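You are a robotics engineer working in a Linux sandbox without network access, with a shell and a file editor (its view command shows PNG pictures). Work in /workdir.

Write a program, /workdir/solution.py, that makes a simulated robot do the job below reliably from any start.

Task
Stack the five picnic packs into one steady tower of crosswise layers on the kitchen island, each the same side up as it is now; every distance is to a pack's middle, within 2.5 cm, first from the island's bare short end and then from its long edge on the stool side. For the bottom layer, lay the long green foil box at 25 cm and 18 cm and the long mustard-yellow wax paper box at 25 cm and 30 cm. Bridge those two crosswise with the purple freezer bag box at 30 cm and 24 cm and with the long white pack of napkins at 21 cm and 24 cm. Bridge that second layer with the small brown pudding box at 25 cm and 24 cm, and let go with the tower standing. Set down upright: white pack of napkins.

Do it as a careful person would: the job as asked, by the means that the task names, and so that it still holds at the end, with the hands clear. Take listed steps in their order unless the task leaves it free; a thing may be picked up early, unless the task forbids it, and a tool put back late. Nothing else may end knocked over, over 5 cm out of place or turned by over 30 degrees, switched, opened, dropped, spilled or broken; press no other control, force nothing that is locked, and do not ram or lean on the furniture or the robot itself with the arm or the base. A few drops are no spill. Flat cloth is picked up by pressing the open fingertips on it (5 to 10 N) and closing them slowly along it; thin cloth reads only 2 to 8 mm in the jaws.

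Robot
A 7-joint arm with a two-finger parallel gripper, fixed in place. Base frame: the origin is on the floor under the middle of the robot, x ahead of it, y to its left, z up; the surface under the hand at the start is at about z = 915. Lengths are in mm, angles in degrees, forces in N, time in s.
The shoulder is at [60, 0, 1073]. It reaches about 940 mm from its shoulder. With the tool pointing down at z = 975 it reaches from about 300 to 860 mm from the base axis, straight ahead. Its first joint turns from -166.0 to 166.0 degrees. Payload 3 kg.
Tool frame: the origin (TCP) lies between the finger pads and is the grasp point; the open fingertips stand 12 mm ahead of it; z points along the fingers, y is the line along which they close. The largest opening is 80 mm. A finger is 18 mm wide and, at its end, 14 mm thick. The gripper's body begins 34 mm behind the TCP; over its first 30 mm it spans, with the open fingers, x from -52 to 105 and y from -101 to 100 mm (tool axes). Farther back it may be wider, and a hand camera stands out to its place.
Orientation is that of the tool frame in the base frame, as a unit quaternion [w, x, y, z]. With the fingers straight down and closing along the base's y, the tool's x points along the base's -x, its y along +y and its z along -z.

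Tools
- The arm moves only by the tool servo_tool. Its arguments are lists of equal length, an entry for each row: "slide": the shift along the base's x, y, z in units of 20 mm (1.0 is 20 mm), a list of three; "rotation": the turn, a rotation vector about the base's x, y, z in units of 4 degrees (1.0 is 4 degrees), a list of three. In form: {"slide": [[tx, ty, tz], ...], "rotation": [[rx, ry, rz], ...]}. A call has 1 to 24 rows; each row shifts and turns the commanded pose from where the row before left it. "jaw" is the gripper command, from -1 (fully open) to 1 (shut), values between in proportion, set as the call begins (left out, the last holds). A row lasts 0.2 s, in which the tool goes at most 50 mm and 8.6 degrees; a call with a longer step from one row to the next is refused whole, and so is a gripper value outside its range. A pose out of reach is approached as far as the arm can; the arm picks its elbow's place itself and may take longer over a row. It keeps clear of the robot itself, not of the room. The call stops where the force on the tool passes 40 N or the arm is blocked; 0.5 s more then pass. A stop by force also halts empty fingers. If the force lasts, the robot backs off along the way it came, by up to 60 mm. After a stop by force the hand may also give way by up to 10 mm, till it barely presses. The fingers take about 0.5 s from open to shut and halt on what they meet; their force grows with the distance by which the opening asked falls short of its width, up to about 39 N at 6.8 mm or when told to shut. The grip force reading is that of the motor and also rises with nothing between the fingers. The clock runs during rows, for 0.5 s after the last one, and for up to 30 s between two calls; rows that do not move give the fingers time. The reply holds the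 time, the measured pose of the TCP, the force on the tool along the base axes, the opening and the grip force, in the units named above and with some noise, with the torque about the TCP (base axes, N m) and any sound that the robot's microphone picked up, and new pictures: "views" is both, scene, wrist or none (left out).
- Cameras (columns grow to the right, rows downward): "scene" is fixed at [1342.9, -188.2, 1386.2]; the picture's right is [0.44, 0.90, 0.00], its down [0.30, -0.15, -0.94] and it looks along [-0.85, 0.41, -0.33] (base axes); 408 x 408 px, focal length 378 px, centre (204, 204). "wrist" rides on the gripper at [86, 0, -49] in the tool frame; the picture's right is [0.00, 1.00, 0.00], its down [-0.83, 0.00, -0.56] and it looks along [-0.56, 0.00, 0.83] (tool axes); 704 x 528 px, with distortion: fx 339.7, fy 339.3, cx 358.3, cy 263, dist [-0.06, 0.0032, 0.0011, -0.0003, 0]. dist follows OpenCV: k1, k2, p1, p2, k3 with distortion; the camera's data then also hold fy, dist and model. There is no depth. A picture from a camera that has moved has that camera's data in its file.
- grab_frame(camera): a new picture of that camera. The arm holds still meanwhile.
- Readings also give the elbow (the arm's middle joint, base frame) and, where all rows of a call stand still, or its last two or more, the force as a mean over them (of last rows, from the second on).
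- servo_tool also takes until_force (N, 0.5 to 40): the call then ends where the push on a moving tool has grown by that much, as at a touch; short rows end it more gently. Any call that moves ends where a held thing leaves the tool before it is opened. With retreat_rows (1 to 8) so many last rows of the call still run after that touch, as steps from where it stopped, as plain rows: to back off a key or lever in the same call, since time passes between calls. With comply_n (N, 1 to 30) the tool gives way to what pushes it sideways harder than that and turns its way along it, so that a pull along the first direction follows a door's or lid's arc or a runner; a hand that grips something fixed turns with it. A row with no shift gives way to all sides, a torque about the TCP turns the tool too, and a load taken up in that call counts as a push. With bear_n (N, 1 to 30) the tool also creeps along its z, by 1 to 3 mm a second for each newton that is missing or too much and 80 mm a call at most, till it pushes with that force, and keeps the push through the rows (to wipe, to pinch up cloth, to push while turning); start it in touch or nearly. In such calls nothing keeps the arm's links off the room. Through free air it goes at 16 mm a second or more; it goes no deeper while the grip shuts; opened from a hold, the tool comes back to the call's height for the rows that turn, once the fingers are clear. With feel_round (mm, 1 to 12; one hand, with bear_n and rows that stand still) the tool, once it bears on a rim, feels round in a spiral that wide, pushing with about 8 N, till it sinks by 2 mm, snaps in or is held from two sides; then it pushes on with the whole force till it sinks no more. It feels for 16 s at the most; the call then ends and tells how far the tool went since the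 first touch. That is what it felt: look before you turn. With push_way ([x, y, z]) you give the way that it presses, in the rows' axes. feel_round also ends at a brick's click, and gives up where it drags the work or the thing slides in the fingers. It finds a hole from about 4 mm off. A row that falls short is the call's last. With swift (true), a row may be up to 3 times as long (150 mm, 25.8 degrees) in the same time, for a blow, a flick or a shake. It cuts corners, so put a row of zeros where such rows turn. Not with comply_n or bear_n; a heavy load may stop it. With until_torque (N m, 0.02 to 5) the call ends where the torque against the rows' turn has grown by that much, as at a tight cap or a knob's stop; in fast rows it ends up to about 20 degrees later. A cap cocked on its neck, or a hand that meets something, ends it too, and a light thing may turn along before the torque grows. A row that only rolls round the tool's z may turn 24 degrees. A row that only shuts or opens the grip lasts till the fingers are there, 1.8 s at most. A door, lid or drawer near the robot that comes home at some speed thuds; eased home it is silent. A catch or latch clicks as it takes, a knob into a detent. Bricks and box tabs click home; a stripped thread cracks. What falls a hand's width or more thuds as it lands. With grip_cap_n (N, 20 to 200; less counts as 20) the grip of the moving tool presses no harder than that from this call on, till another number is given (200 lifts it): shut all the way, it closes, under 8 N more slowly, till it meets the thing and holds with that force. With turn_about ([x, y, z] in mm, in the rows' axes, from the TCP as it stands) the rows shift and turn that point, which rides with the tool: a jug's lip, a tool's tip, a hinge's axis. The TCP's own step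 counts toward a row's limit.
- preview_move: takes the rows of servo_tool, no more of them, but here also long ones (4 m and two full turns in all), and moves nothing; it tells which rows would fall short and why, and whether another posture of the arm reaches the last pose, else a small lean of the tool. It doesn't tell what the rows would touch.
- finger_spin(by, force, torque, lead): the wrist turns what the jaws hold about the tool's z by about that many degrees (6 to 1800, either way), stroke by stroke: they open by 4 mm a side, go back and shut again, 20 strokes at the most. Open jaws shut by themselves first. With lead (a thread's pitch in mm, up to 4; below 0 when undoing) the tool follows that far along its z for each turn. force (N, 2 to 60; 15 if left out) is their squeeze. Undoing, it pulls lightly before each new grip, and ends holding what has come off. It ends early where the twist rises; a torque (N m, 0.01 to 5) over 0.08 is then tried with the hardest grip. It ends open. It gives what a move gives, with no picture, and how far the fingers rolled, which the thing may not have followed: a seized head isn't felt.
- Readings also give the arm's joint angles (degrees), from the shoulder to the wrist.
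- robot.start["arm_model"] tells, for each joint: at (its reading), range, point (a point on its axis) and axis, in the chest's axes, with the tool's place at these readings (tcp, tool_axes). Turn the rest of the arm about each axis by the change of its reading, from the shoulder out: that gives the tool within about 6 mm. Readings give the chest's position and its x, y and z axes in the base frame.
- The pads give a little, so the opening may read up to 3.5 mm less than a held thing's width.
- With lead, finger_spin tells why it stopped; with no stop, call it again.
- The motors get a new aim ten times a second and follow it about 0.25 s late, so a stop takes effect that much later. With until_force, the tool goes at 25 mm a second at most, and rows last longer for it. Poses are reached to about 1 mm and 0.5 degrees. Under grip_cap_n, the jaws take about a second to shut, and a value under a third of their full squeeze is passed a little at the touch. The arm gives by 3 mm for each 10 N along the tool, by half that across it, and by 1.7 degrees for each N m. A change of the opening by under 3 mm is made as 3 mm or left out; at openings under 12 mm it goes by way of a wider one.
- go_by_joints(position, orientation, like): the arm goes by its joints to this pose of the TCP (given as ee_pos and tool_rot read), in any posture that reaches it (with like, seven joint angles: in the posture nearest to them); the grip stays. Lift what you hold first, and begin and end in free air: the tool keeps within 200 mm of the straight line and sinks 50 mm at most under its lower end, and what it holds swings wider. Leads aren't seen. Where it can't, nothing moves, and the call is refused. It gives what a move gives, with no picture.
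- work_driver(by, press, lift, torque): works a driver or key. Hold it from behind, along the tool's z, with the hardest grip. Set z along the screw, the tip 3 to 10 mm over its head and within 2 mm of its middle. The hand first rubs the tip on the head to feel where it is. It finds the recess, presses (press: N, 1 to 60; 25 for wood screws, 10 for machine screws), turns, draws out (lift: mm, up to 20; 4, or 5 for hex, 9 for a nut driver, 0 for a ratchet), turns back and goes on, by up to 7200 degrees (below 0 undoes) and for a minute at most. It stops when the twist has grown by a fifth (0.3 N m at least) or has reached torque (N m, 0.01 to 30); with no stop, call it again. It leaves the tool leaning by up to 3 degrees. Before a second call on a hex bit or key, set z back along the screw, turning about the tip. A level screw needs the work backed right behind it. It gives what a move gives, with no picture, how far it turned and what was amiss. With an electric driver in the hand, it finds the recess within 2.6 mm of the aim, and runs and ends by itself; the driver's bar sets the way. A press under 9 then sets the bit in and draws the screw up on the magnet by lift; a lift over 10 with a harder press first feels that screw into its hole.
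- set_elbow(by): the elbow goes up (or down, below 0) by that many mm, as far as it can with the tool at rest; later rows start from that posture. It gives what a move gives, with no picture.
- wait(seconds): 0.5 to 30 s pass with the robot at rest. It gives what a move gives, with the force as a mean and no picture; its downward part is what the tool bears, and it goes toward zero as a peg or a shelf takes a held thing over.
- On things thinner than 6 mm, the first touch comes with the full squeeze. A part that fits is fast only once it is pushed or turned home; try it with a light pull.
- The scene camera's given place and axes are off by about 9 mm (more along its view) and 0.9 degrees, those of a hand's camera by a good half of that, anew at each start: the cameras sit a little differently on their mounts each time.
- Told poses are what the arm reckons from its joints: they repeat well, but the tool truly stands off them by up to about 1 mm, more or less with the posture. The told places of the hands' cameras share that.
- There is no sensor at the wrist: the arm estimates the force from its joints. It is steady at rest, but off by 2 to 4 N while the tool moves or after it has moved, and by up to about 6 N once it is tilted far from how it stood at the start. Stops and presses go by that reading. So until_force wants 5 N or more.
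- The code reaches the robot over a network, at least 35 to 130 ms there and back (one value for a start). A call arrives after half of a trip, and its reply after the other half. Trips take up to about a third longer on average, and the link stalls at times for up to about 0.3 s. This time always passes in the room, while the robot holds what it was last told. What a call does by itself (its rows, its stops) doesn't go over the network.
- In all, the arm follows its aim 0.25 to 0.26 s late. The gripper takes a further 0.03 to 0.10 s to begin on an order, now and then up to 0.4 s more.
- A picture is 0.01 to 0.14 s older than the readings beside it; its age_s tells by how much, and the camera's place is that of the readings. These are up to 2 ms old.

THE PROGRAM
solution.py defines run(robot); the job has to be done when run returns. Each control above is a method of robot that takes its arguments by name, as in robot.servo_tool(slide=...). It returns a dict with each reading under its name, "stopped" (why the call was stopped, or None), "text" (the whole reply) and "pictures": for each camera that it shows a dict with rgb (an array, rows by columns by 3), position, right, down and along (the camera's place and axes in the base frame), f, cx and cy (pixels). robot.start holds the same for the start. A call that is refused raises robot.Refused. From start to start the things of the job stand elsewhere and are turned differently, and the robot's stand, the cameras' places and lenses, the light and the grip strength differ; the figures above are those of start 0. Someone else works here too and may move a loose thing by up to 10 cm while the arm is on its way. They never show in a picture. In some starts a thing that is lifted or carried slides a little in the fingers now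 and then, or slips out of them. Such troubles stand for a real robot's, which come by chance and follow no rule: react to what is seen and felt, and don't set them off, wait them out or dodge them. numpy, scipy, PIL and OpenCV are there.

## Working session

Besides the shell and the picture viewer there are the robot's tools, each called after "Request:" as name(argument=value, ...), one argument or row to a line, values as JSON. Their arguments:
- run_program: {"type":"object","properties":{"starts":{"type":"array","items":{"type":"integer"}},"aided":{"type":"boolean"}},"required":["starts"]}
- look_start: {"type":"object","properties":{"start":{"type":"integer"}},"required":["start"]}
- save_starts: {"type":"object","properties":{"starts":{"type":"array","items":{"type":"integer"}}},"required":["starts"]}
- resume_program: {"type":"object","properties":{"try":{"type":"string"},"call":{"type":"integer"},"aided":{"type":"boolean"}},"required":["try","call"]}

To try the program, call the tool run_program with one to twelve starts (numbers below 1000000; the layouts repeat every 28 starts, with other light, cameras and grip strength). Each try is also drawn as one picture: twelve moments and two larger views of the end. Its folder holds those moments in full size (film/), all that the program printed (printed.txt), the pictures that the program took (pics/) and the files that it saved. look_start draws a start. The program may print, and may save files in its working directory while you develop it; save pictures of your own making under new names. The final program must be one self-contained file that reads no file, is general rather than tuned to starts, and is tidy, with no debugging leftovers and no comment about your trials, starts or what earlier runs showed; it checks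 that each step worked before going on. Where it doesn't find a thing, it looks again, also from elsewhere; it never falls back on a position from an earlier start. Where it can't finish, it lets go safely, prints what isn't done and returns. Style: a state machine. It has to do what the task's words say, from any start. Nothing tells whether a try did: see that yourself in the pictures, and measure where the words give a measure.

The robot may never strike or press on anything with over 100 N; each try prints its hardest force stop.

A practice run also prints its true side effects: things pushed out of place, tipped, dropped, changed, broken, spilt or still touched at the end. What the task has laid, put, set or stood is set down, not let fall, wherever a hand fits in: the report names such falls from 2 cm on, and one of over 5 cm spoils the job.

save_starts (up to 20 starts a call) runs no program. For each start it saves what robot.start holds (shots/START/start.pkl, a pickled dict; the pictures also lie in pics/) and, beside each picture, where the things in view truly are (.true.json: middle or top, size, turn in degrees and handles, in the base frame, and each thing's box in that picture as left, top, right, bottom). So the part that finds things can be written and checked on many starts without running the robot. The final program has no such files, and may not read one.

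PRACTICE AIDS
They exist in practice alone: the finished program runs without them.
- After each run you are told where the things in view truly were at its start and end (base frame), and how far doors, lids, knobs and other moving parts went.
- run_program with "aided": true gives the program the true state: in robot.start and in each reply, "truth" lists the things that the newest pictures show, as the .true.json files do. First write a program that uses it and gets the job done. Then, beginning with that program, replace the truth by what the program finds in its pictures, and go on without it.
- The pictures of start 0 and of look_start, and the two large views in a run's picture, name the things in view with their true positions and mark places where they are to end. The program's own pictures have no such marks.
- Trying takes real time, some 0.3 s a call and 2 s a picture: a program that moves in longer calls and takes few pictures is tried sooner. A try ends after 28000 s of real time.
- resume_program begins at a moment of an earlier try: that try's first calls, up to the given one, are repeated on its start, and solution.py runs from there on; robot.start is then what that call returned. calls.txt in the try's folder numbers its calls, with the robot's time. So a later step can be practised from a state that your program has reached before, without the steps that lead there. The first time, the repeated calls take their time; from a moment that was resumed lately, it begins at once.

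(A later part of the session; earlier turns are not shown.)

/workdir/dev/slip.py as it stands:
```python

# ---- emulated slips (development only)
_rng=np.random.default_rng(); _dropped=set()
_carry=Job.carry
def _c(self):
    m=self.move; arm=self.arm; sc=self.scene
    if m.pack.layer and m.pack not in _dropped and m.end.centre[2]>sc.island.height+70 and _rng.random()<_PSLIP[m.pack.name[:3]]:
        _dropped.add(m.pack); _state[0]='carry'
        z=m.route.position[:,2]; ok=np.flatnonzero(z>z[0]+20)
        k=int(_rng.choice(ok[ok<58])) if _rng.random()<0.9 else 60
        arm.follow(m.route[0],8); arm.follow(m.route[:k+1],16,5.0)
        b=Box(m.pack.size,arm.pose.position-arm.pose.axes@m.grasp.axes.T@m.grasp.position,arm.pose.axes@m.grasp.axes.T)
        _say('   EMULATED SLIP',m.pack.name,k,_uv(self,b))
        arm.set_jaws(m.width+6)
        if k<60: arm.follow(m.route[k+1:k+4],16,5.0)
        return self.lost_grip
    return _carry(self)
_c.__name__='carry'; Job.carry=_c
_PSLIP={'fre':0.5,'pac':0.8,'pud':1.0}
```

```bash
cd /workdir && ls -la . src dev && wc -l src/*.py && cat dev/build.sh && cat src/a_geometry.py
```

```text
.:
total 100
drwxr-xr-x  9 agent agent  4096 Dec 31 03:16 .
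drwxr-xr-x 22 root  root   4096 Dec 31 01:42 ..
drwxr-xr-x  2 agent agent  4096 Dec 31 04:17 __pycache__
drwxr-xr-x  2 agent agent  4096 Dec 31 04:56 dev
drwxr-xr-x  2 agent agent  4096 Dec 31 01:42 pics
drwxr-xr-x 59 agent agent  4096 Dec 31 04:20 runs
drwxr-xr-x 42 agent agent  4096 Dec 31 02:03 shots
-rw-r--r--  1 agent agent 63352 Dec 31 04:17 solution.py
drwxr-xr-x  2 agent agent  4096 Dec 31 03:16 src
drwxr-xr-x  3 agent agent  4096 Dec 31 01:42 start0

dev:
total 14168
drwxr-xr-x 2 agent agent    4096 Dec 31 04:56 .
drwxr-xr-x 9 agent agent    4096 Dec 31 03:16 ..
-rw-r--r-- 1 agent agent    7402 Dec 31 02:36 aided1.py
-rwxr-xr-x 1 agent agent     238 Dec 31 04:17 build.sh
-rw-r--r-- 1 agent agent    2543 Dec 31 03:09 cal.pkl
-rw-r--r-- 1 agent agent   65565 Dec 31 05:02 cat.py
-rw-r--r-- 1 agent agent   61580 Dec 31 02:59 col.pkl
-rw-r--r-- 1 agent agent 1163562 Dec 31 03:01 col2.pkl
-rw-r--r-- 1 agent agent    3628 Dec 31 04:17 hook.py
-rw-r--r-- 1 agent agent    2323 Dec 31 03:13 lib.py
-rw-r--r-- 1 agent agent 1853824 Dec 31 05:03 m.png
-rw-r--r-- 1 agent agent     581 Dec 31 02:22 mont.py
-rw-r--r-- 1 agent agent 5230335 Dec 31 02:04 s0.png
-rw-r--r-- 1 agent agent     711 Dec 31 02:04 sheet.py
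-rw-r--r-- 1 agent agent     122 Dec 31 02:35 short.sh
-rw-r--r-- 1 agent agent     928 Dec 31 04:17 slip.py
-rw-r--r-- 1 agent agent     555 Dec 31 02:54 t_cal.py
-rw-r--r-- 1 agent agent    1078 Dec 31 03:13 t_close.py
-rw-r--r-- 1 agent agent    1907 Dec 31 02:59 t_col.py
-rw-r--r-- 1 agent agent    2592 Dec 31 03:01 t_col2.py
-rw-r--r-- 1 agent agent     570 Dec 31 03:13 t_dir.py
-rw-r--r-- 1 agent agent    1289 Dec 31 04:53 t_faces.py
-rw-r--r-- 1 agent agent     544 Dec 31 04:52 t_fall.py
-rw-r--r-- 1 agent agent    1364 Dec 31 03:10 t_hand.py
-rw-r--r-- 1 agent agent     474 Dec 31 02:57 t_isl.py
-rw-r--r-- 1 agent agent    1169 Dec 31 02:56 t_isl0.py
-rw-r--r-- 1 agent agent    1641 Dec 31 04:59 t_mc.py
-rw-r--r-- 1 agent agent     972 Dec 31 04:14 t_mc2.py
-rw-r--r-- 1 agent agent     859 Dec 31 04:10 t_moves.py
-rw-r--r-- 1 agent agent     912 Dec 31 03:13 t_pack.py
-rw-r--r-- 1 agent agent    1014 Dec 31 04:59 t_plan.py
-rw-r--r-- 1 agent agent     408 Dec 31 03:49 t_show.py
-rw-r--r-- 1 agent agent     550 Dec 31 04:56 t_t2.py
-rw-r--r-- 1 agent agent    1595 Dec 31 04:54 t_tumble.py
-rw-r--r-- 1 agent agent     597 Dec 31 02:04 tab.py
-rw-r--r-- 1 agent agent     991 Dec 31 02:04 tab2.py
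-rw-r--r-- 1 agent agent 2145197 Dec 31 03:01 w0.png
-rw-r--r-- 1 agent agent 3837957 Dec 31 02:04 w1.png

src:
total 88
drwxr-xr-x 2 agent agent  4096 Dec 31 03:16 .
drwxr-xr-x 9 agent agent  4096 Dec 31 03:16 ..
-rw-r--r-- 1 agent agent 10735 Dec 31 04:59 a_geometry.py
-rw-r--r-- 1 agent agent  6954 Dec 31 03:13 b_camera.py
-rw-r--r-- 1 agent agent  3735 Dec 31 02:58 c_island.py
-rw-r--r-- 1 agent agent 11297 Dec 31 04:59 d_packs.py
-rw-r--r-- 1 agent agent  4266 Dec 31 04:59 e_scene.py
-rw-r--r-- 1 agent agent 13937 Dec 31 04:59 f_plan.py
-rw-r--r-- 1 agent agent  4738 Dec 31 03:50 g_arm.py
-rw-r--r-- 1 agent agent  9903 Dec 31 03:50 h_job.py
  290 src/a_geometry.py
  145 src/b_camera.py
   73 src/c_island.py
  232 src/d_packs.py
   83 src/e_scene.py
  252 src/f_plan.py
   91 src/g_arm.py
  236 src/h_job.py
 1402 total
#!/bin/bash
cd /workdir
case "$1" in
 final) cat src/*.py > solution.py;;
 slip) cat src/*.py dev/hook.py dev/slip.py > solution.py;;
 *) cat src/*.py dev/hook.py > solution.py;;
esac
python -m py_compile solution.py && wc -l solution.py
"""Stack the five picnic packs into a tower of crosswise layers on the kitchen island.

The hand camera is calibrated on the grain of the counter, which also shows where the
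island ends. Each pack is found by its colour and measured by fitting its outline. A state
machine then takes one pack at a time: look, grip, carry, set down by touch, look again.
Lengths are in mm, angles in degrees, forces in N; places are in the base frame.
"""
import itertools
from collections import Counter
from dataclasses import dataclass

import cv2
import numpy as np
from scipy.optimize import least_squares
from scipy.spatial import ConvexHull
from scipy.spatial.transform import Rotation, Slerp

UP = np.array([0.0, 0.0, 1.0])
SHOULDER = np.array([60.0, 0.0, 1073.0])
COUNTER_HEIGHT = 915.0
CAMERA_IN_TOOL = np.array([86.0, 0.0, -49.0])
EASY_STRETCH, FULL_STRETCH = 660.0, 705.0
FULL_OPENING = 80.0
JAW_PLAY = 1.4           # the squeeze grows once the opening asked is this much under the width


# Colours run between two tints: log(red/green), log(blue/green) and log brightness,
# each taken against the counter's usual colour.
USUAL_STONE = (0.24, -0.24, 4.9)
GREEN = ((-0.35, -0.04, -0.2), (-0.30, -0.07, -1.3))
MUSTARD = ((0.00, -0.33, 0.1), (0.15, -0.75, -0.9))
PURPLE = ((0.00, 0.50, 0.0), (0.28, 0.85, -1.3))
WHITE = ((-0.22, 0.19, 0.55), (-0.11, 0.10, -0.4))
BROWN = ((0.04, 0.17, -0.35), (0.50, -0.08, -1.4))
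LIT_STONE = ((-0.08, 0.07, 0.3), (0.07, -0.06, -0.2))
SHADED_STONE = ((0.04, -0.02, -0.2), (0.14, -0.14, -1.2))
BLACK = ((-0.22, 0.24, -0.8), (-0.22, 0.24, -2.2))
COLOURS = (GREEN, MUSTARD, PURPLE, WHITE, BROWN, LIT_STONE, SHADED_STONE, BLACK)


@dataclass(frozen=True)
class Pack:
    name: str
    size: tuple          # length, width, height as it stands
    goal: tuple          # from the short end, from the stool side
    layer: int
    squeeze: float       # a grip force that holds it without denting it
    colour: tuple


FOIL = Pack("foil box", (310, 50, 50), (250, 180), 0, 16, GREEN)
WAX = Pack("wax paper box", (310, 45, 45), (250, 300), 0, 16, MUSTARD)
FREEZER = Pack("freezer bag box", (210, 55, 75), (300, 240), 1, 16, PURPLE)
NAPKINS = Pack("pack of napkins", (250, 36, 75), (210, 240), 1, 12, WHITE)
PUDDING = Pack("pudding box", (85, 30, 72), (250, 240), 2, 11, BROWN)
PACKS = (FOIL, WAX, FREEZER, NAPKINS, PUDDING)


# ---------------------------------------------------------------- geometry
# Vectors, axes, poses and boxes may carry leading dimensions, to treat many at once.

def turn(axis, angle):
    return Rotation.from_rotvec(np.multiply.outer(angle, axis), degrees=True).as_matrix()


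def way(angle):
    """The level unit vector at this angle from the base's x."""
    angle = np.radians(angle)
    return np.stack([np.cos(angle), np.sin(angle), np.zeros_like(angle)], -1)


def bearing(vector):
    return np.degrees(np.arctan2(vector[..., 1], vector[..., 0]))


def azimuth(point):
    return bearing(point - SHOULDER)


def wrap(angle, period=360.0):
    return (angle + period / 2) % period - period / 2


def unit(vector):
    return vector / (np.linalg.norm(vector, axis=-1, keepdims=True) + 1e-9)


def apply(axes, vector):
    return (axes @ vector[..., None])[..., 0]


def inverse(axes):
    return np.swapaxes(axes, -1, -2)


def tool_axes(heading, tilt=0.0):
    """Fingers down, camera looking toward the heading; tilt swings the fingers that way."""
    return turn(UP, heading) @ turn((0, 1, 0), 180.0 - tilt)


@dataclass
class Pose:
    position: np.ndarray
    axes: np.ndarray

    def __getitem__(self, index):
        return Pose(self.position[index], self.axes[index])

    def shifted(self, shift):
        return Pose(self.position + shift, self.axes)

    def backed(self, distance):
        return self.shifted(-distance * self.axes[..., 2])

    @property
    def twist(self):
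        """How far the hand is turned from facing away from the shoulder."""
        return wrap(bearing(self.axes[..., 1]) - 90 - azimuth(self.position) - 30) + 30

    @property
    def tilt(self):
        return np.degrees(np.arccos(np.clip(-self.axes[..., 2, 2], -1, 1)))

    @property
    def wrist(self):
        """The middle of the arm's wrist, which stands off the tool's axis toward the shoulder."""
        fingers = self.axes[..., 2]
        behind = self.position - 207 * fingers
        return behind + 88 * unit(np.cross(np.cross(fingers, SHOULDER - behind), fingers))

    @property
    def stretch(self):
        return np.linalg.norm(self.wrist - SHOULDER, axis=-1)

    @property
    def in_reach(self):
        stretch, radius = self.stretch, np.linalg.norm((self.position - SHOULDER)[..., :2], axis=-1)
        return (stretch > 260) & (stretch < FULL_STRETCH) & (radius > 270) & (abs(self.twist - 30) < 125)

    def near(self, other):
        return ((np.linalg.norm(self.position - other.position, axis=-1) < 20)
                & (np.linalg.norm(self.axes - other.axes, axis=(-1, -2)) < 0.3))


def joined(*poses):
    return Pose(np.vstack([pose.position for pose in poses]),
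                np.vstack([pose.axes.reshape(-1, 3, 3) for pose in poses]))


CORNER_SIGNS = np.array(list(itertools.product((-1.0, 1.0), repeat=3)))


class Box:
    """A cuboid; the columns of axes lie along its three sizes."""

    def __init__(self, size, centre, axes=np.eye(3)):
        self.size = np.array(size, float)
        self.half = self.size / 2
        self.centre = np.array(centre, float)
        self.axes = axes

    def __getitem__(self, index):
        return Box(self.size, self.centre[index], self.axes[index])

    @property
    def corners(self):
        return self.centre[..., None, :] + (CORNER_SIGNS * self.half) @ inverse(self.axes)

    @property
    def top(self):
        return self.centre[..., 2] + np.abs(self.axes[..., 2, :]) @ self.half

    @property
    def bottom(self):
        return 2 * self.centre[..., 2] - self.top

    @property
    def vertical(self):
        """Which of its axes is nearest to the vertical."""
        return int(np.argmax(np.abs(self.axes[2])))

    @property
    def level_axes(self):
        """Its two other axes, the longer first."""
        return sorted((i for i in range(3) if i != self.vertical), key=lambda i: -self.size[i])

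    @property
    def yaw(self):
        return float(bearing(self.axes[:, self.level_axes[0]]))

    @property
    def upright(self):
        return self.axes[2, 2] > 0.75

    @property
    def level(self):
        return abs(self.axes[2, self.vertical]) > 0.995

    @property
    def column(self):
        """All the room above and below it."""
        axes = turn(UP, self.yaw)
        return Box(np.abs(axes.T @ self.axes) @ self.size + 2000 * UP, self.centre, axes)

    def moved(self, shift=0.0, rotation=np.eye(3)):
        return Box(self.size, self.centre + shift, rotation @ self.axes)

    def grown(self, margin):
        return Box(self.size + 2 * margin, self.centre, self.axes)

    def carried(self, pose):
        """This box, given in the frame of the pose."""
        return Box(self.size, pose.position + apply(pose.axes, self.centre), pose.axes @ self.axes)

    def holder(self, grasp):
        """Where the tool is when it has this pose in the box's frame."""
        return Pose(self.centre + apply(self.axes, grasp.position), self.axes @ grasp.axes)

    def gap(self, other):
        """The clear distance to another box, at least; below zero where they overlap."""
        apart, overlap = other.centre - self.centre, np.abs(inverse(self.axes) @ other.axes)
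        mine = np.abs(apply(inverse(self.axes), apart)) - self.half - overlap @ other.half
        theirs = np.abs(apply(inverse(other.axes), apart)) - other.half - self.half @ overlap
        return np.maximum(mine.max(-1), theirs.max(-1))

    def crossing_gap(self, other):
        """The same, also where the two boxes pass each other edge to edge."""
        normals = np.cross(self.axes.T[:, None], other.axes.T).reshape(-1, 3)
        normals = unit(normals[np.linalg.norm(normals, axis=1) > 0.1])
        breadths = np.abs(normals @ self.axes) @ self.half + np.abs(normals @ other.axes) @ other.half
        return max(self.gap(other), *(np.abs(normals @ (other.centre - self.centre)) - breadths))

    def hides(self, eye, points):
        """For each point, whether this box stands between it and the eye."""
        start = (eye - self.centre) @ self.axes
        run = (points - eye) @ self.axes + 1e-9
        low, high = (-self.half - start) / run, (self.half - start) / run
        enter, leave = np.minimum(low, high).max(-1), np.maximum(low, high).min(-1)
        return (enter < leave) & (leave > 0) & (enter < 1)


def block(x, y, z):
    spans = np.sort([x, y, z], axis=1)
    return Box(spans[:, 1] - spans[:, 0], spans.mean(1))


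def finger_parts(opening):
    """The fingers as boxes in the tool frame."""
    inner = opening / 2
    return [block((-breadth, breadth), (side * inner, side * (inner + thickness)), (-44, tip))
            for side in (1, -1) for breadth, thickness, tip in ((9, 14, 12), (11, 21, -4), (11, 28, -16))]


# Palm, camera, plug and wrist in the tool frame, each drawn out toward the arm.
HAND_PARTS = [block((-26, 26), (-102, 102), (-200, -34)),
              block((-34, 34), (-102, 102), (-200, -52)),
              block((0, 107), (-20, 20), (-200, -39)),
              block((-54, 0), (-24, 24), (-200, -38)),
              block((-70, 70), (-102, 102), (-200, -95))]
WRIST_SIZE = (170, 170, 170)


@dataclass
class Island:
    """The counter: its corner at the short end and the stool side, and the way it runs."""
    corner: np.ndarray
    heading: float

    @property
    def height(self):
        return self.corner[2]

    def point(self, from_end, from_side, height=0.0):
        return (self.corner + from_end * way(self.heading)
                + from_side * way(self.heading - 90) + height * UP)

    def measure(self, points):
        """Distances from the short end and from the stool side."""
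        return (points - self.corner) @ np.column_stack([way(self.heading), way(self.heading - 90)])

    def goal(self, pack):
        """The pack in the tower, whose upper layers slope down from the foil to the wax paper."""
        axes = turn(UP, self.heading + 90 * (pack.layer % 2))
        height = pack.size[2] / 2
        if pack.layer:
            high, low = (base.goal[1] + base.size[1] / 2 for base in (FOIL, WAX))
            slope = (FOIL.size[2] - WAX.size[2]) / (low - high)
            height += FOIL.size[2] - slope * (pack.goal[1] - high) + (pack.layer - 1) * FREEZER.size[2]
            axes = turn(way(self.heading), np.degrees(slope)) @ axes
        return Box(pack.size, self.point(*pack.goal, height), axes)
```

```bash
cd /workdir && cat src/f_plan.py
```

```text
# ---------------------------------------------------------------- planning

GRIP_DEPTH = 24.0        # of the grasp point under the pack's top
HOVER = 72.0             # from the grasp point back to where the hand takes its last look
SKIM = 10.0              # under a carried pack, over the counter
HEADROOM = 36.0          # under a carried pack, over another: enough should it slide in the fingers
HAND_ROOM = 90.0         # a pack farther off than this is not in the hand's way
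BALANCED = 24.0          # held farther from its middle, a pack tips and can only be slid along
TILTS = (0, 5, -5, 10, -10, 15, -15, 22, -22, 30, -30)   # of the hand, along the pack
LEANS = (0, 8, -8, 14, -14, 20, -20)                      # across it, to get at a far or leaning one
ROLL_TILTS = (30, -30, 38, -38, 45, -45, 52, -52, 60, -60)
ROUTE_POINTS = 61


@dataclass
class Move:
    pack: Pack
    start: Box
    end: Box
    approach: Pose       # the tool in the pack's frame as it comes down
    grasp: Pose          # and once the jaws have squared the pack to themselves
    width: float
    opening: float
    cost: float
    route: Pose = None   # the tool from above the start to above the end

    @property
    def pick_up(self):
        return self.start.holder(self.approach)

    @property
    def put_down(self):
        return self.end.holder(self.grasp)

    def held(self, tool):
        """The pack in the jaws, with the tool at this pose."""
        axes = tool.axes @ self.grasp.axes.T
        return Box(self.pack.size, tool.position - axes @ self.grasp.position, axes)


def top_grasps(box, across, balanced, tilts, leans=(0,)):
    """Approaches and grasps in the box's frame that close along this axis, and their drawbacks."""
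    down = -np.sign(box.axes[2, box.vertical]) * np.eye(3)[box.vertical]
    reach = min(box.half[3 - box.vertical - across] - 12, BALANCED if balanced else np.inf) // 8
    lacking = (0, 5, 10) if balanced and box.upright else (0, 5, 10, 16) if balanced else (0, 5, 10, 16, 21, 25)
    side, offset, tilt, lean, lacking = np.array(list(itertools.product(
        (1, -1), 8 * np.arange(-reach, reach + 1), tilts, leans, lacking))).T
    closing = side[:, None] * np.eye(3)[across]
    along = np.cross(closing, down)
    square = np.stack([along, closing, np.broadcast_to(down, along.shape)], -1)
    tilted = turn((0, 1, 0), -tilt)
    positions = offset[:, None] * along + (GRIP_DEPTH - lacking - box.half[box.vertical])[:, None] * down
    return (Pose(positions, square @ turn((1, 0, 0), lean) @ tilted), Pose(positions, square @ tilted),
            np.abs(offset) / 20 + np.abs(lean) / 5 + lacking / 4)


def awkwardness(scene, pack, box, grasps, opening):
    """For each grasp of the box, how cramped the hand is; infinite where it cannot get there."""
    tool = box.holder(grasps)
    hover = tool.backed(HOVER)
    parts = [part.carried(tool) for part in HAND_PARTS + finger_parts(opening)] + [Box(WRIST_SIZE, tool.wrist)]
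    room = np.min([part.gap(other) for part in parts for other in scene.others(pack)]
                  + [part.gap(box) + 2 for part in parts]
                  + [part.bottom - scene.island.height + 2 for part in parts], axis=0)
    costs = (np.maximum(10 - room, 0) / 2 + tool.tilt / 16 + np.abs(tool.twist - 20) / 120
             + np.maximum(hover.stretch - EASY_STRETCH, 0) / 20
             + 5 * sum(tool.near(failed) for failed in scene.failed_grasps))
    return np.where((room > 4) & tool.in_reach & hover.in_reach, costs, np.inf)


def pick_ups(scene, pack, box, balanced):
    """Ways to take hold of the box, as (width, opening, approaches, grasps, costs) for each opening."""
    hard_to_get = not box.level or not balanced and np.linalg.norm(box.centre - SHOULDER) > 780
    found = []
    for across in (axis for axis in box.level_axes if box.size[axis] < FULL_OPENING):
        width = box.size[across]
        tipping = np.degrees(np.arctan2(width, box.size[box.vertical])) if box.level else 90
        leans = [lean for lean in LEANS if abs(lean) <= hard_to_get * 0.6 * tipping]
        approaches, grasps, drawbacks = top_grasps(box, across, balanced, TILTS, leans)
        for opening in sorted({min(width + spare, FULL_OPENING) for spare in (24, 16, 10)}):
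            costs = drawbacks + (24 + width - opening) / 8 + awkwardness(scene, pack, box, approaches, opening)
            possible = np.isfinite(costs)
            if possible.any():
                found.append((width, opening, approaches[possible], grasps[possible], costs[possible]))
    return found


def grips(scene, pack, start, holds, end):
    """Moves with room for the hand at the end too: the best on either half, either way round."""
    moves = {}
    for width, opening, approaches, grasps, costs in holds:
        spin = np.abs(end.holder(grasps).twist - start.holder(approaches).twist)
        totals = costs + awkwardness(scene, pack, end, grasps, opening) + spin / 120
        for index in np.flatnonzero(np.isfinite(totals)):
            kind = grasps.position[index, 0] > 0, round(grasps.axes[index, :, 1] @ (1, 2, 3))
            if kind not in moves or totals[index] < moves[kind].cost:
                moves[kind] = Move(pack, start, end, approaches[index], grasps[index], width, opening, totals[index])
    return list(moves.values())


def level_routes(move, scene):
    """The pack on many ways to its end, each with one bend, turning early, late or throughout."""
    before, after = move.pick_up, move.put_down
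    start, end = move.held(before), move.end
    bends = np.array([scene.island.point(u, v) for u in range(60, 700, 70) for v in range(100, 650, 70)])
    bends = np.vstack([(start.centre + end.centre) / 2, bends[scene.outside(bends) < -30]])
    share = np.linspace(0, 1, ROUTE_POINTS)
    first, second = (bends - start.centre) * (1, 1, 0), (end.centre - bends) * (1, 1, 0)
    lengths = np.linalg.norm([first, second], axis=-1)[..., None] + 1e-6
    gone = share * lengths.sum(0)
    centres = (start.centre + first[:, None] * np.clip(gone / lengths[0], 0, 1)[..., None]
               + second[:, None] * np.clip((gone - lengths[0]) / lengths[1], 0, 1)[..., None])
    spin = after.twist - before.twist + wrap(azimuth(after.position) - azimuth(before.position))
    lean = Rotation.from_matrix((turn(UP, spin) @ start.axes).T @ end.axes).as_rotvec(degrees=True)
    turned = [np.interp(share, span, (0, 1)) for span in ((0, 1), (0.05, 0.5), (0.5, 0.95), (0.3, 0.7))]
    axes = np.array([turn(UP, spin * part) @ start.axes @ turn(lean, part) for part in turned])
    boxes = Box(start.size, np.repeat(centres, len(axes), 0), np.tile(axes, (len(bends), 1, 1, 1)))
    return boxes.moved((scene.island.height - boxes.bottom)[..., None] * UP)


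def add_route(move, scene, balanced):
    """Give the move its lowest and shortest clear way; False if there is none."""
    boxes = level_routes(move, scene)
    tool = boxes.holder(move.grasp)
    fingers = block((-11, 11), (-move.width / 2 - 28, move.width / 2 + 28), (-44, 12))
    hand = [part.carried(tool) for part in HAND_PARTS + [fingers]] + [Box(WRIST_SIZE, tool.wrist)]
    lift = np.full(boxes.centre.shape[:2], SKIM)
    lift[:, 0] += max(move.start.bottom - scene.island.height, 0)
    lift[:, -1] += move.end.bottom - scene.island.height
    for other in scene.others(move.pack):
        column = other.column
        for part, headroom in [(boxes, HEADROOM)] + [(part, SKIM) for part in hand]:
            gaps = part.gap(column)
            ends = gaps[0, [0, -1]]
            margin = min([12.0, *(0.8 * ends[ends > (3 if balanced else -3)])])
            lift = np.maximum(lift, (gaps < margin - 1) * (other.top + headroom - part.bottom))
    steps = np.linalg.norm(np.diff(boxes.corners, axis=1, prepend=boxes.corners[:, :1]), axis=-1).max(-1)
    gone = np.cumsum(steps, axis=1)
    lift = (lift[:, None] - 1.2 * np.maximum(np.abs(gone[..., None] - gone[:, None]) - 15, 0)).max(-1)
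    lift = np.maximum(lift, np.minimum(np.maximum.accumulate(lift, axis=1), HEADROOM))
    tool = tool.shifted(lift[..., None] * UP)
    astray = np.maximum(scene.outside(boxes.corners).max(-1) - 10, 0)
    costs = (steps * (10 + lift + astray ** 2)).sum(1)
    costs[~tool.in_reach.all(1) | (lift.max(1) > (np.inf if balanced else 2 * SKIM))] = np.inf
    move.route = tool[np.argmin(costs)]
    return bool(np.isfinite(costs.min()))


def carries(scene, pack, choices):
    """Moves to each group of ends in turn: held at the pack's middle if it can be, else slid."""
    start, floor = scene.boxes[pack], scene.island.height
    holds = {balanced: pick_ups(scene, pack, start, balanced)
             for balanced in ((True, False) if start.level and start.bottom < floor + SKIM else (True,))}
    for ends in choices if any(holds.values()) else ():
        options = [(move, balanced) for end in ends for balanced in holds if balanced or end.bottom < floor + SKIM
                   for move in grips(scene, pack, start, holds[balanced], end)]
        for move, balanced in sorted(options, key=lambda option: option[0].cost):
            if add_route(move, scene, balanced):
                yield move


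def rolls(scene, pack, start):
    """Moves that tip a fallen pack a quarter turn over a bottom edge: onto its end, then upright."""
    if not start.level or start.bottom > scene.island.height + SKIM:
        return []
    across = 2 if start.vertical == 1 else 1
    width, along = start.size[across], 3 - across - start.vertical
    opening = min(width + 24, FULL_OPENING)
    moves = []
    for ahead in (start.axes[:, along], -start.axes[:, along]):
        edge = start.centre + start.half[along] * ahead - start.half[start.vertical] * UP
        turns = turn(unit(np.cross(UP, ahead)), np.linspace(0, 90, ROUTE_POINTS))
        boxes = Box(start.size, edge + turns @ (start.centre - edge), turns @ start.axes)
        gaps = np.array([boxes.gap(other) for other in scene.others(pack)])
        if (start.vertical == 0 and not boxes[-1].upright or scene.outside(boxes.corners).max() > 10
                or (gaps < np.minimum(gaps[:, :1] - 1, 15)).any()):
            continue
        _, grasps, costs = top_grasps(start, across, False, ROLL_TILTS)
        for stage in (-1, 0, 15, 30, 45):
            costs = costs + awkwardness(scene, pack, boxes[stage], grasps, opening) / (1 if stage < 1 else 4)
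            grasps, costs = grasps[np.isfinite(costs)], costs[np.isfinite(costs)]
            if not len(costs):
                break
        for side in (1, -1):
            for index in [i for i in np.argsort(costs) if grasps.axes[i, across, 1] * side > 0][:1]:
                moves.append(Move(pack, start, boxes[-1], grasps[index], grasps[index], width, opening,
                                  costs[index], boxes.holder(grasps[index]).shifted(3 * UP)))
    return sorted(moves, key=lambda move: move.cost)


def spare_places(scene, pack):
    """Free places for the pack on the counter beside the tower, the handiest first."""
    box, island = scene.boxes[pack], scene.island
    level = Rotation.align_vectors(UP, box.axes[:, box.vertical] * np.sign(box.axes[2, box.vertical]))[0]
    spins = wrap(island.heading - box.yaw + np.arange(0, 360, 90))
    spins = [0.0, *spins[np.abs(spins) > 10]]
    spin, u, v = np.array(list(itertools.product(spins, range(90, 620, 30), range(90, 620, 30)))).T
    places = Box(box.size, island.point(u[:, None], v[:, None], box.half[box.vertical]),
                 turn(UP, spin) @ level.as_matrix() @ box.axes)
    taken = [other.column for other in scene.others(pack) + [island.goal(other) for other in PACKS]]
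    effort = np.linalg.norm(places.centre - box.centre, axis=1) + np.abs(spin)
    radius = np.linalg.norm(places.centre - SHOULDER, axis=1)
    free = ((effort > 40) & (np.min([places.gap(column) for column in taken], axis=0) > 30)
            & (scene.outside(places.corners).max(-1) < 10))
    return [places[i] for i in np.argsort(effort + 0.5 * radius + 2 * np.maximum(radius - 720, 0)) if free[i]]


def asides(scene, pack, suits=lambda place: True):
    """Moves that take the pack to a spare place that suits."""
    places = itertools.islice(filter(suits, spare_places(scene, pack)), 25)
    yield from carries(scene, pack, ([place] for place in places))


def clearings(scene, pack, loose):
    """Moves that take a loose neighbour, or one of its neighbours, away from the pack."""
    box = scene.boxes[pack]
    rest = [other for other in loose if other is not pack]
    near = sorted((other for other in rest if box.gap(scene.boxes[other]) < HAND_ROOM),
                  key=lambda other: box.gap(scene.boxes[other]))
    for other in near:
        yield from asides(scene, other, lambda place: box.gap(place) > HAND_ROOM + 10)
    for other in near:
        yield from clearings(scene, other, rest)


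def next_moves(scene, pack, stacked):
    """Moves toward having the pack in the tower, the best first."""
    box, goal = scene.boxes[pack], scene.island.goal(pack)
    goals = goal, goal.moved(0, turn(goal.axes[:, 2], 180))
    loose = [other for other in PACKS if other not in stacked]
    in_the_way = scene.upon(pack) + [
        other for other in PACKS if other is not pack and scene.boxes[other].gap(goal.column) < 8
        and (other in loose or other.layer > pack.layer)]

    def handy(place):
        holds = pick_ups(scene, pack, place, pack.layer > 0)
        return any(grips(scene, pack, place, holds, end) for end in goals)

    if in_the_way:
        pack = in_the_way[0]
        while scene.upon(pack):
            pack = scene.upon(pack)[0]
        yield from asides(scene, pack)
    elif box.upright:
        yield from carries(scene, pack, [goals])
        yield from asides(scene, pack, handy)
    else:
        yield from rolls(scene, pack, box)
        yield from asides(scene, pack, lambda place: rolls(scene, pack, place))
    yield from clearings(scene, pack, loose)
```

```bash
cd /workdir && cat src/g_arm.py src/h_job.py
```

```text
# ---------------------------------------------------------------- the arm

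class Arm:
    def __init__(self, robot):
        self.robot = robot
        self.mount = np.zeros(6)
        self.note(robot.start)

    def note(self, reply):
        axes = Rotation.from_quat(np.roll(reply["tool_rot"], -1)).as_matrix()
        self.pose = Pose(np.array(reply["ee_pos"], float), axes)
        self.opening, self.squeeze = reply["gripper_width"], reply["grasp_force"]
        return reply

    def stand(self, rows, **options):
        still = [[0.0, 0.0, 0.0]] * rows
        return self.note(self.robot.servo_tool(slide=still, rotation=still, **options))

    def set_jaws(self, opening):
        self.stand(4, jaw=float(np.clip(1 - 2 * opening / FULL_OPENING, -1, 1)))

    def look(self):
        view = View(self.stand(1, views="wrist")["pictures"]["wrist"])
        view.correct(self.mount)
        view.blank_fingers(self.pose, self.opening)
        return view

    def follow(self, path, step, spin=7.0, **options):
        """Pass through the poses at so many mm and degrees a row; False if the tool stops short."""
        positions = np.vstack([self.pose.position, path.position])
        turns = Rotation.from_matrix(np.vstack([self.pose.axes[None], path.axes.reshape(-1, 3, 3)]))
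        angles = np.degrees((turns[1:] * turns[:-1].inv()).magnitude())
        rows = np.maximum(np.linalg.norm(np.diff(positions, axis=0), axis=1) / step, angles / spin)
        marks = np.concatenate([[0.0], np.cumsum(rows + 1e-6)])
        times = np.linspace(0, marks[-1], int(marks[-1]) + 2)[1:]
        for part in np.array_split(times, -(-len(times) // 24)):
            points = np.column_stack([np.interp(part, marks, column) for column in positions.T])
            frames = Rotation.concatenate([Rotation.from_matrix(self.pose.axes), Slerp(marks, turns)(part)])
            reply = self.note(self.robot.servo_tool(
                slide=(np.diff(points, axis=0, prepend=[self.pose.position]) / 20).tolist(),
                rotation=((frames[1:] * frames[:-1].inv()).as_rotvec(degrees=True) / 4).tolist(), **options))
            missed = np.degrees(Rotation.from_matrix(frames[-1].as_matrix().T @ self.pose.axes).magnitude())
            if reply["stopped"] or np.linalg.norm(self.pose.position - points[-1]) > 5 or missed > 1.5:
                return False
        return True

    def travel(self, goal, height):
        """Go round the shoulder to a pose, at this height and with the arm not fully stretched."""
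        start = self.pose
        share = np.linspace(0, 1, 15)

        def blend(value):
            return value(start) + share * (value(goal) - value(start))

        swing = azimuth(start.position) + share * wrap(azimuth(goal.position) - azimuth(start.position))
        radius = blend(lambda pose: np.linalg.norm((pose.position - SHOULDER)[:2]))
        leans = Rotation.from_matrix([tool_axes(azimuth(pose.position) + pose.twist).T @ pose.axes
                                      for pose in (start, goal)])
        positions = SHOULDER + radius[:, None] * way(swing)
        positions[:, 2] = np.maximum(blend(lambda pose: pose.position[2]), height)
        axes = tool_axes(swing + blend(lambda pose: pose.twist)) @ Slerp((0, 1), leans)(share).as_matrix()
        for _ in range(20):
            positions -= 8 * way(swing) * (Pose(positions, axes).stretch > EASY_STRETCH)[:, None]
        return self.follow(Pose(np.vstack([positions, goal.position]), np.vstack([axes, [goal.axes]])), 36)


def camera_at(eye, heading, tilt):
    axes = tool_axes(heading, tilt)
    return Pose(eye - axes @ CAMERA_IN_TOOL, axes)


def survey_poses(direction):
    """Six looks over the work area and back at the island's corner."""
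    looks = ((-25, 480, 465, 0, -15), (0, 480, 465, 0, -15), (25, 480, 465, 0, -15),
             (30, 380, 415, 70, -25), (5, 330, 485, 0, -30), (-25, 380, 415, -60, -25))
    foot = np.array([*SHOULDER[:2], COUNTER_HEIGHT])
    return [camera_at(foot + radius * way(direction + swing) + height * UP, direction + swing + twist, tilt)
            for swing, radius, height, twist, tilt in looks]


def viewpoint(target, twist=0.0, back=40.0):
    """A pose that looks down on the target from at least so far back, as steeply as is in reach."""
    heading, height = azimuth(target) + twist, 320.0
    for distance in np.concatenate([np.arange(back, 450, 15), np.arange(back, -200, -15)]):
        pose = camera_at(target + height * UP - distance * way(heading), heading,
                         np.clip(np.degrees(np.arctan2(distance, height)) - 25, -30, 15))
        if pose.in_reach and pose.stretch < EASY_STRETCH + 20:
            return pose
    return survey_poses(azimuth(target))[1]


# ---------------------------------------------------------------- the job

class Job:
    """The state machine: each state is a method that returns the next state, or None at the end."""
    MOST_VISITS = {"survey": 4, "search": 20, "approach": 45, "review": 5}

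    def __init__(self, robot):
        self.robot = robot
        self.arm = Arm(robot)
        self.scene = None
        self.move = None
        self.holding = False
        self.fallen = set()
        self.misses = 0
        self.set_downs = Counter()
        self.visits = Counter()
        self.stiffness = [5.7]

    def run(self):
        state = self.survey
        while state:
            name = state.__name__
            self.visits[name] += 1
            if self.visits[name] > self.MOST_VISITS.get(name, 200):
                state = self.give_up
            try:
                state = state()
            except self.robot.Refused as refusal:
                print("Refused:", refusal)
                state = None if state == self.give_up else self.give_up

    # Helpers

    def travel(self, pose):
        tops = [box.top for box in self.scene.boxes.values()] if self.scene else []
        return self.arm.travel(pose, max(tops + [COUNTER_HEIGHT + 100]) + 80)

    def look_from(self, poses):
        self.arm.set_jaws(FULL_OPENING)
        views = []
        for pose in poses:
            self.travel(pose)
            views.append(self.arm.look())
        return views

    def stacked(self):
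        """The packs in their places; one that is easy to set right is held to a closer measure."""
        scene = self.scene
        return [pack for pack in PACKS if pack not in scene.unsure and scene.in_place(
            pack, 12 if scene.upon(pack) or self.set_downs[pack] > 2 else 6)]

    def withdraw(self):
        """Open the fingers and draw them back clear of the pack."""
        self.arm.set_jaws(self.move.opening)
        self.holding = False
        self.arm.follow(self.arm.pose.backed(HOVER - 15), 8)

    # States

    def survey(self):
        """Look over the island, calibrate the camera, and find the edges and the packs."""
        direction = work_direction([View(picture) for picture in self.robot.start["pictures"].values()])
        direction = azimuth(self.arm.pose.position) if direction is None else direction
        direction += (0, 15, -40, 50)[self.visits["survey"] - 1]
        views = self.look_from(survey_poses(direction))
        centre = np.array([*SHOULDER[:2], COUNTER_HEIGHT]) + 500 * way(direction)
        calibration = calibrate(views, centre)
        if calibration is None:
            return self.survey
        mount, centre[2] = calibration
        for view in views:
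            view.correct(mount)
        island = find_island(views, centre)
        if island is None:
            return self.survey
        self.arm.mount = mount
        self.scene = Scene(island, Palette(stone_tint(views, island)))
        for pack in (FREEZER, WAX, FOIL, PUDDING, NAPKINS):
            self.scene.find(pack, views, fallen=False)
        return self.inspect

    def search(self):
        """Look for the packs that are missing: round their last place, then over the whole island."""
        scene = self.scene
        pack = next(pack for pack in PACKS if pack in scene.unsure)
        if pack in scene.boxes and self.misses % 2 == 0:
            poses = [viewpoint(scene.boxes[pack].centre, twist, back)
                     for twist, back in ((-60, 130), (0, 20), (70, 130))]
        else:
            poses = survey_poses(azimuth(scene.island.point(400, 380)) + (0, -25, 25)[self.misses // 2 % 3])
        views = self.look_from(poses)
        scene.refresh(views)
        for missing in [missing for missing in PACKS if missing in scene.unsure]:
            scene.find(missing, views, fallen=missing in self.fallen or self.misses > 0)
        self.misses = self.misses + 1 if pack in scene.unsure else 0
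        self.fallen &= scene.unsure
        return self.give_up if self.misses > 5 else self.plan

    def inspect(self):
        """Look down on the pack that is next."""
        if self.scene.unsure:
            return self.search
        waiting = [pack for pack in PACKS if pack not in self.stacked()]
        if not waiting:
            return self.review
        self.scene.refresh(self.look_from([viewpoint(self.scene.boxes[waiting[0]].centre)]))
        return self.plan

    def plan(self):
        stacked = self.stacked()
        if self.scene.unsure or len(stacked) == len(PACKS):
            return self.inspect
        self.move = plan_step(self.scene, next(pack for pack in PACKS if pack not in stacked), stacked)
        return self.approach if self.move else self.give_up

    def approach(self):
        """Bring the open hand over the pack and see that it is still where it was."""
        move, scene = self.move, self.scene
        self.arm.set_jaws(move.opening)
        tool = move.start.holder(move.grasp)
        if not self.travel(tool.backed(HOVER)):
            scene.failed_grasps.append(tool)
            return self.inspect
        sighting = scene.fit(move.pack, move.start, [self.arm.look()])
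        if sighting.refuted or sighting.sides is None:
            scene.unsure.add(move.pack)
            return self.search
        length = move.start.axes[:, move.start.level_axes[0]]
        shift = sighting.box.centre - move.start.centre
        seen = sighting.box.moved(-(shift @ length) * length)
        if abs(shift @ length) > 10 or np.abs(seen.corners - move.start.corners).max() > 5:
            scene.record(move.pack, sighting.box)
            return self.inspect
        move.start = seen
        return self.grip

    def grip(self):
        """Go down round the pack and close on it just firmly enough."""
        move, arm = self.move, self.arm
        tool = move.start.holder(move.grasp)
        if arm.follow(tool.backed(HOVER - 25), 8) and arm.follow(tool, 3, until_force=10):
            stiffness = np.median(self.stiffness)
            for _ in range(2):
                pinch = move.pack.squeeze / stiffness
                arm.set_jaws(move.width - JAW_PLAY - pinch)
                if arm.opening > move.width + 2 or arm.squeeze < 2:
                    break
                stiffness = np.clip(arm.squeeze / pinch, 3, 9)
                if arm.squeeze > 0.7 * move.pack.squeeze:
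                    self.stiffness += [stiffness] * 2
                    self.holding = True
                    return self.carry
                arm.set_jaws(move.width + 5)
        self.withdraw()
        self.scene.failed_grasps.append(tool)
        self.scene.unsure.add(move.pack)
        return self.search

    def carry(self):
        move, arm = self.move, self.arm
        arrived = arm.follow(move.route[0], 8) and arm.follow(move.route, 16, 5.0)
        if arm.squeeze < 0.3 * move.pack.squeeze:
            return self.lost_grip
        return self.set_down if arrived else self.turn_back

    def turn_back(self):
        """The way is blocked: take the pack back to where it stood."""
        move = self.move
        reached = np.argmin(np.linalg.norm(move.route.position - self.arm.pose.position, axis=1))
        self.arm.follow(move.route[reached::-1], 10, 4.0)
        self.scene.failed_grasps.append(move.start.holder(move.grasp))
        move.end = move.start
        return self.set_down

    def set_down(self):
        """Lower the pack till it is borne, and let go."""
        move, arm = self.move, self.arm
        tool = move.end.holder(move.grasp)
        touched = np.inf
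        for _ in range(4):
            if arm.pose.position[2] > tool.position[2] + 20:
                free = arm.follow(tool.shifted(14 * UP), 2.5, until_force=6)
            else:
                free = True
            free = free and arm.follow(tool.shifted(-8 * UP), 1.3, until_force=6)
            height = arm.pose.position[2]
            if arm.squeeze < 0.3 * move.pack.squeeze:
                return self.lost_grip
            if free or height < tool.position[2] + 4 or height > touched - 3:
                break
            touched = height
        self.withdraw()
        self.set_downs[move.pack] += 1
        self.scene.record(move.pack, move.end)
        return self.check

    def check(self):
        """See how the pack stands that has just been set down."""
        self.scene.refresh(self.look_from([viewpoint(self.move.end.centre)]))
        return self.inspect

    def lost_grip(self):
        """The pack has left the fingers: get clear, and expect it under the hand."""
        move, arm = self.move, self.arm
        axes = arm.pose.axes @ move.grasp.axes.T
        self.scene.boxes[move.pack] = below = Box(move.pack.size, arm.pose.position - axes @ move.grasp.position, axes)
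        below.centre[2] += self.scene.island.height - below.bottom
        print(f"The {move.pack.name} slipped out of the fingers.")
        self.withdraw()
        self.fallen.add(move.pack)
        self.scene.unsure.add(move.pack)
        return self.search

    def review(self):
        """Look at the whole tower from two sides, which also leaves the hand clear of it."""
        top = self.scene.island.goal(PUDDING).centre
        self.scene.refresh(self.look_from([viewpoint(top - 40 * UP, twist, 90) for twist in (-30, 60)]))
        if len(self.stacked()) < len(PACKS):
            return self.inspect
        print("The tower stands.")
        return None

    def give_up(self):
        stacked = self.stacked() if self.scene else []
        print("Not in the tower:", ", ".join(pack.name for pack in PACKS if pack not in stacked) or "none")
        if self.holding:
            self.arm.follow(self.arm.pose.shifted(-200 * UP), 2, until_force=6)
            self.withdraw()
        self.travel(survey_poses(azimuth(self.arm.pose.position))[1])
        return None


def run(robot):
    Job(robot).run()
```

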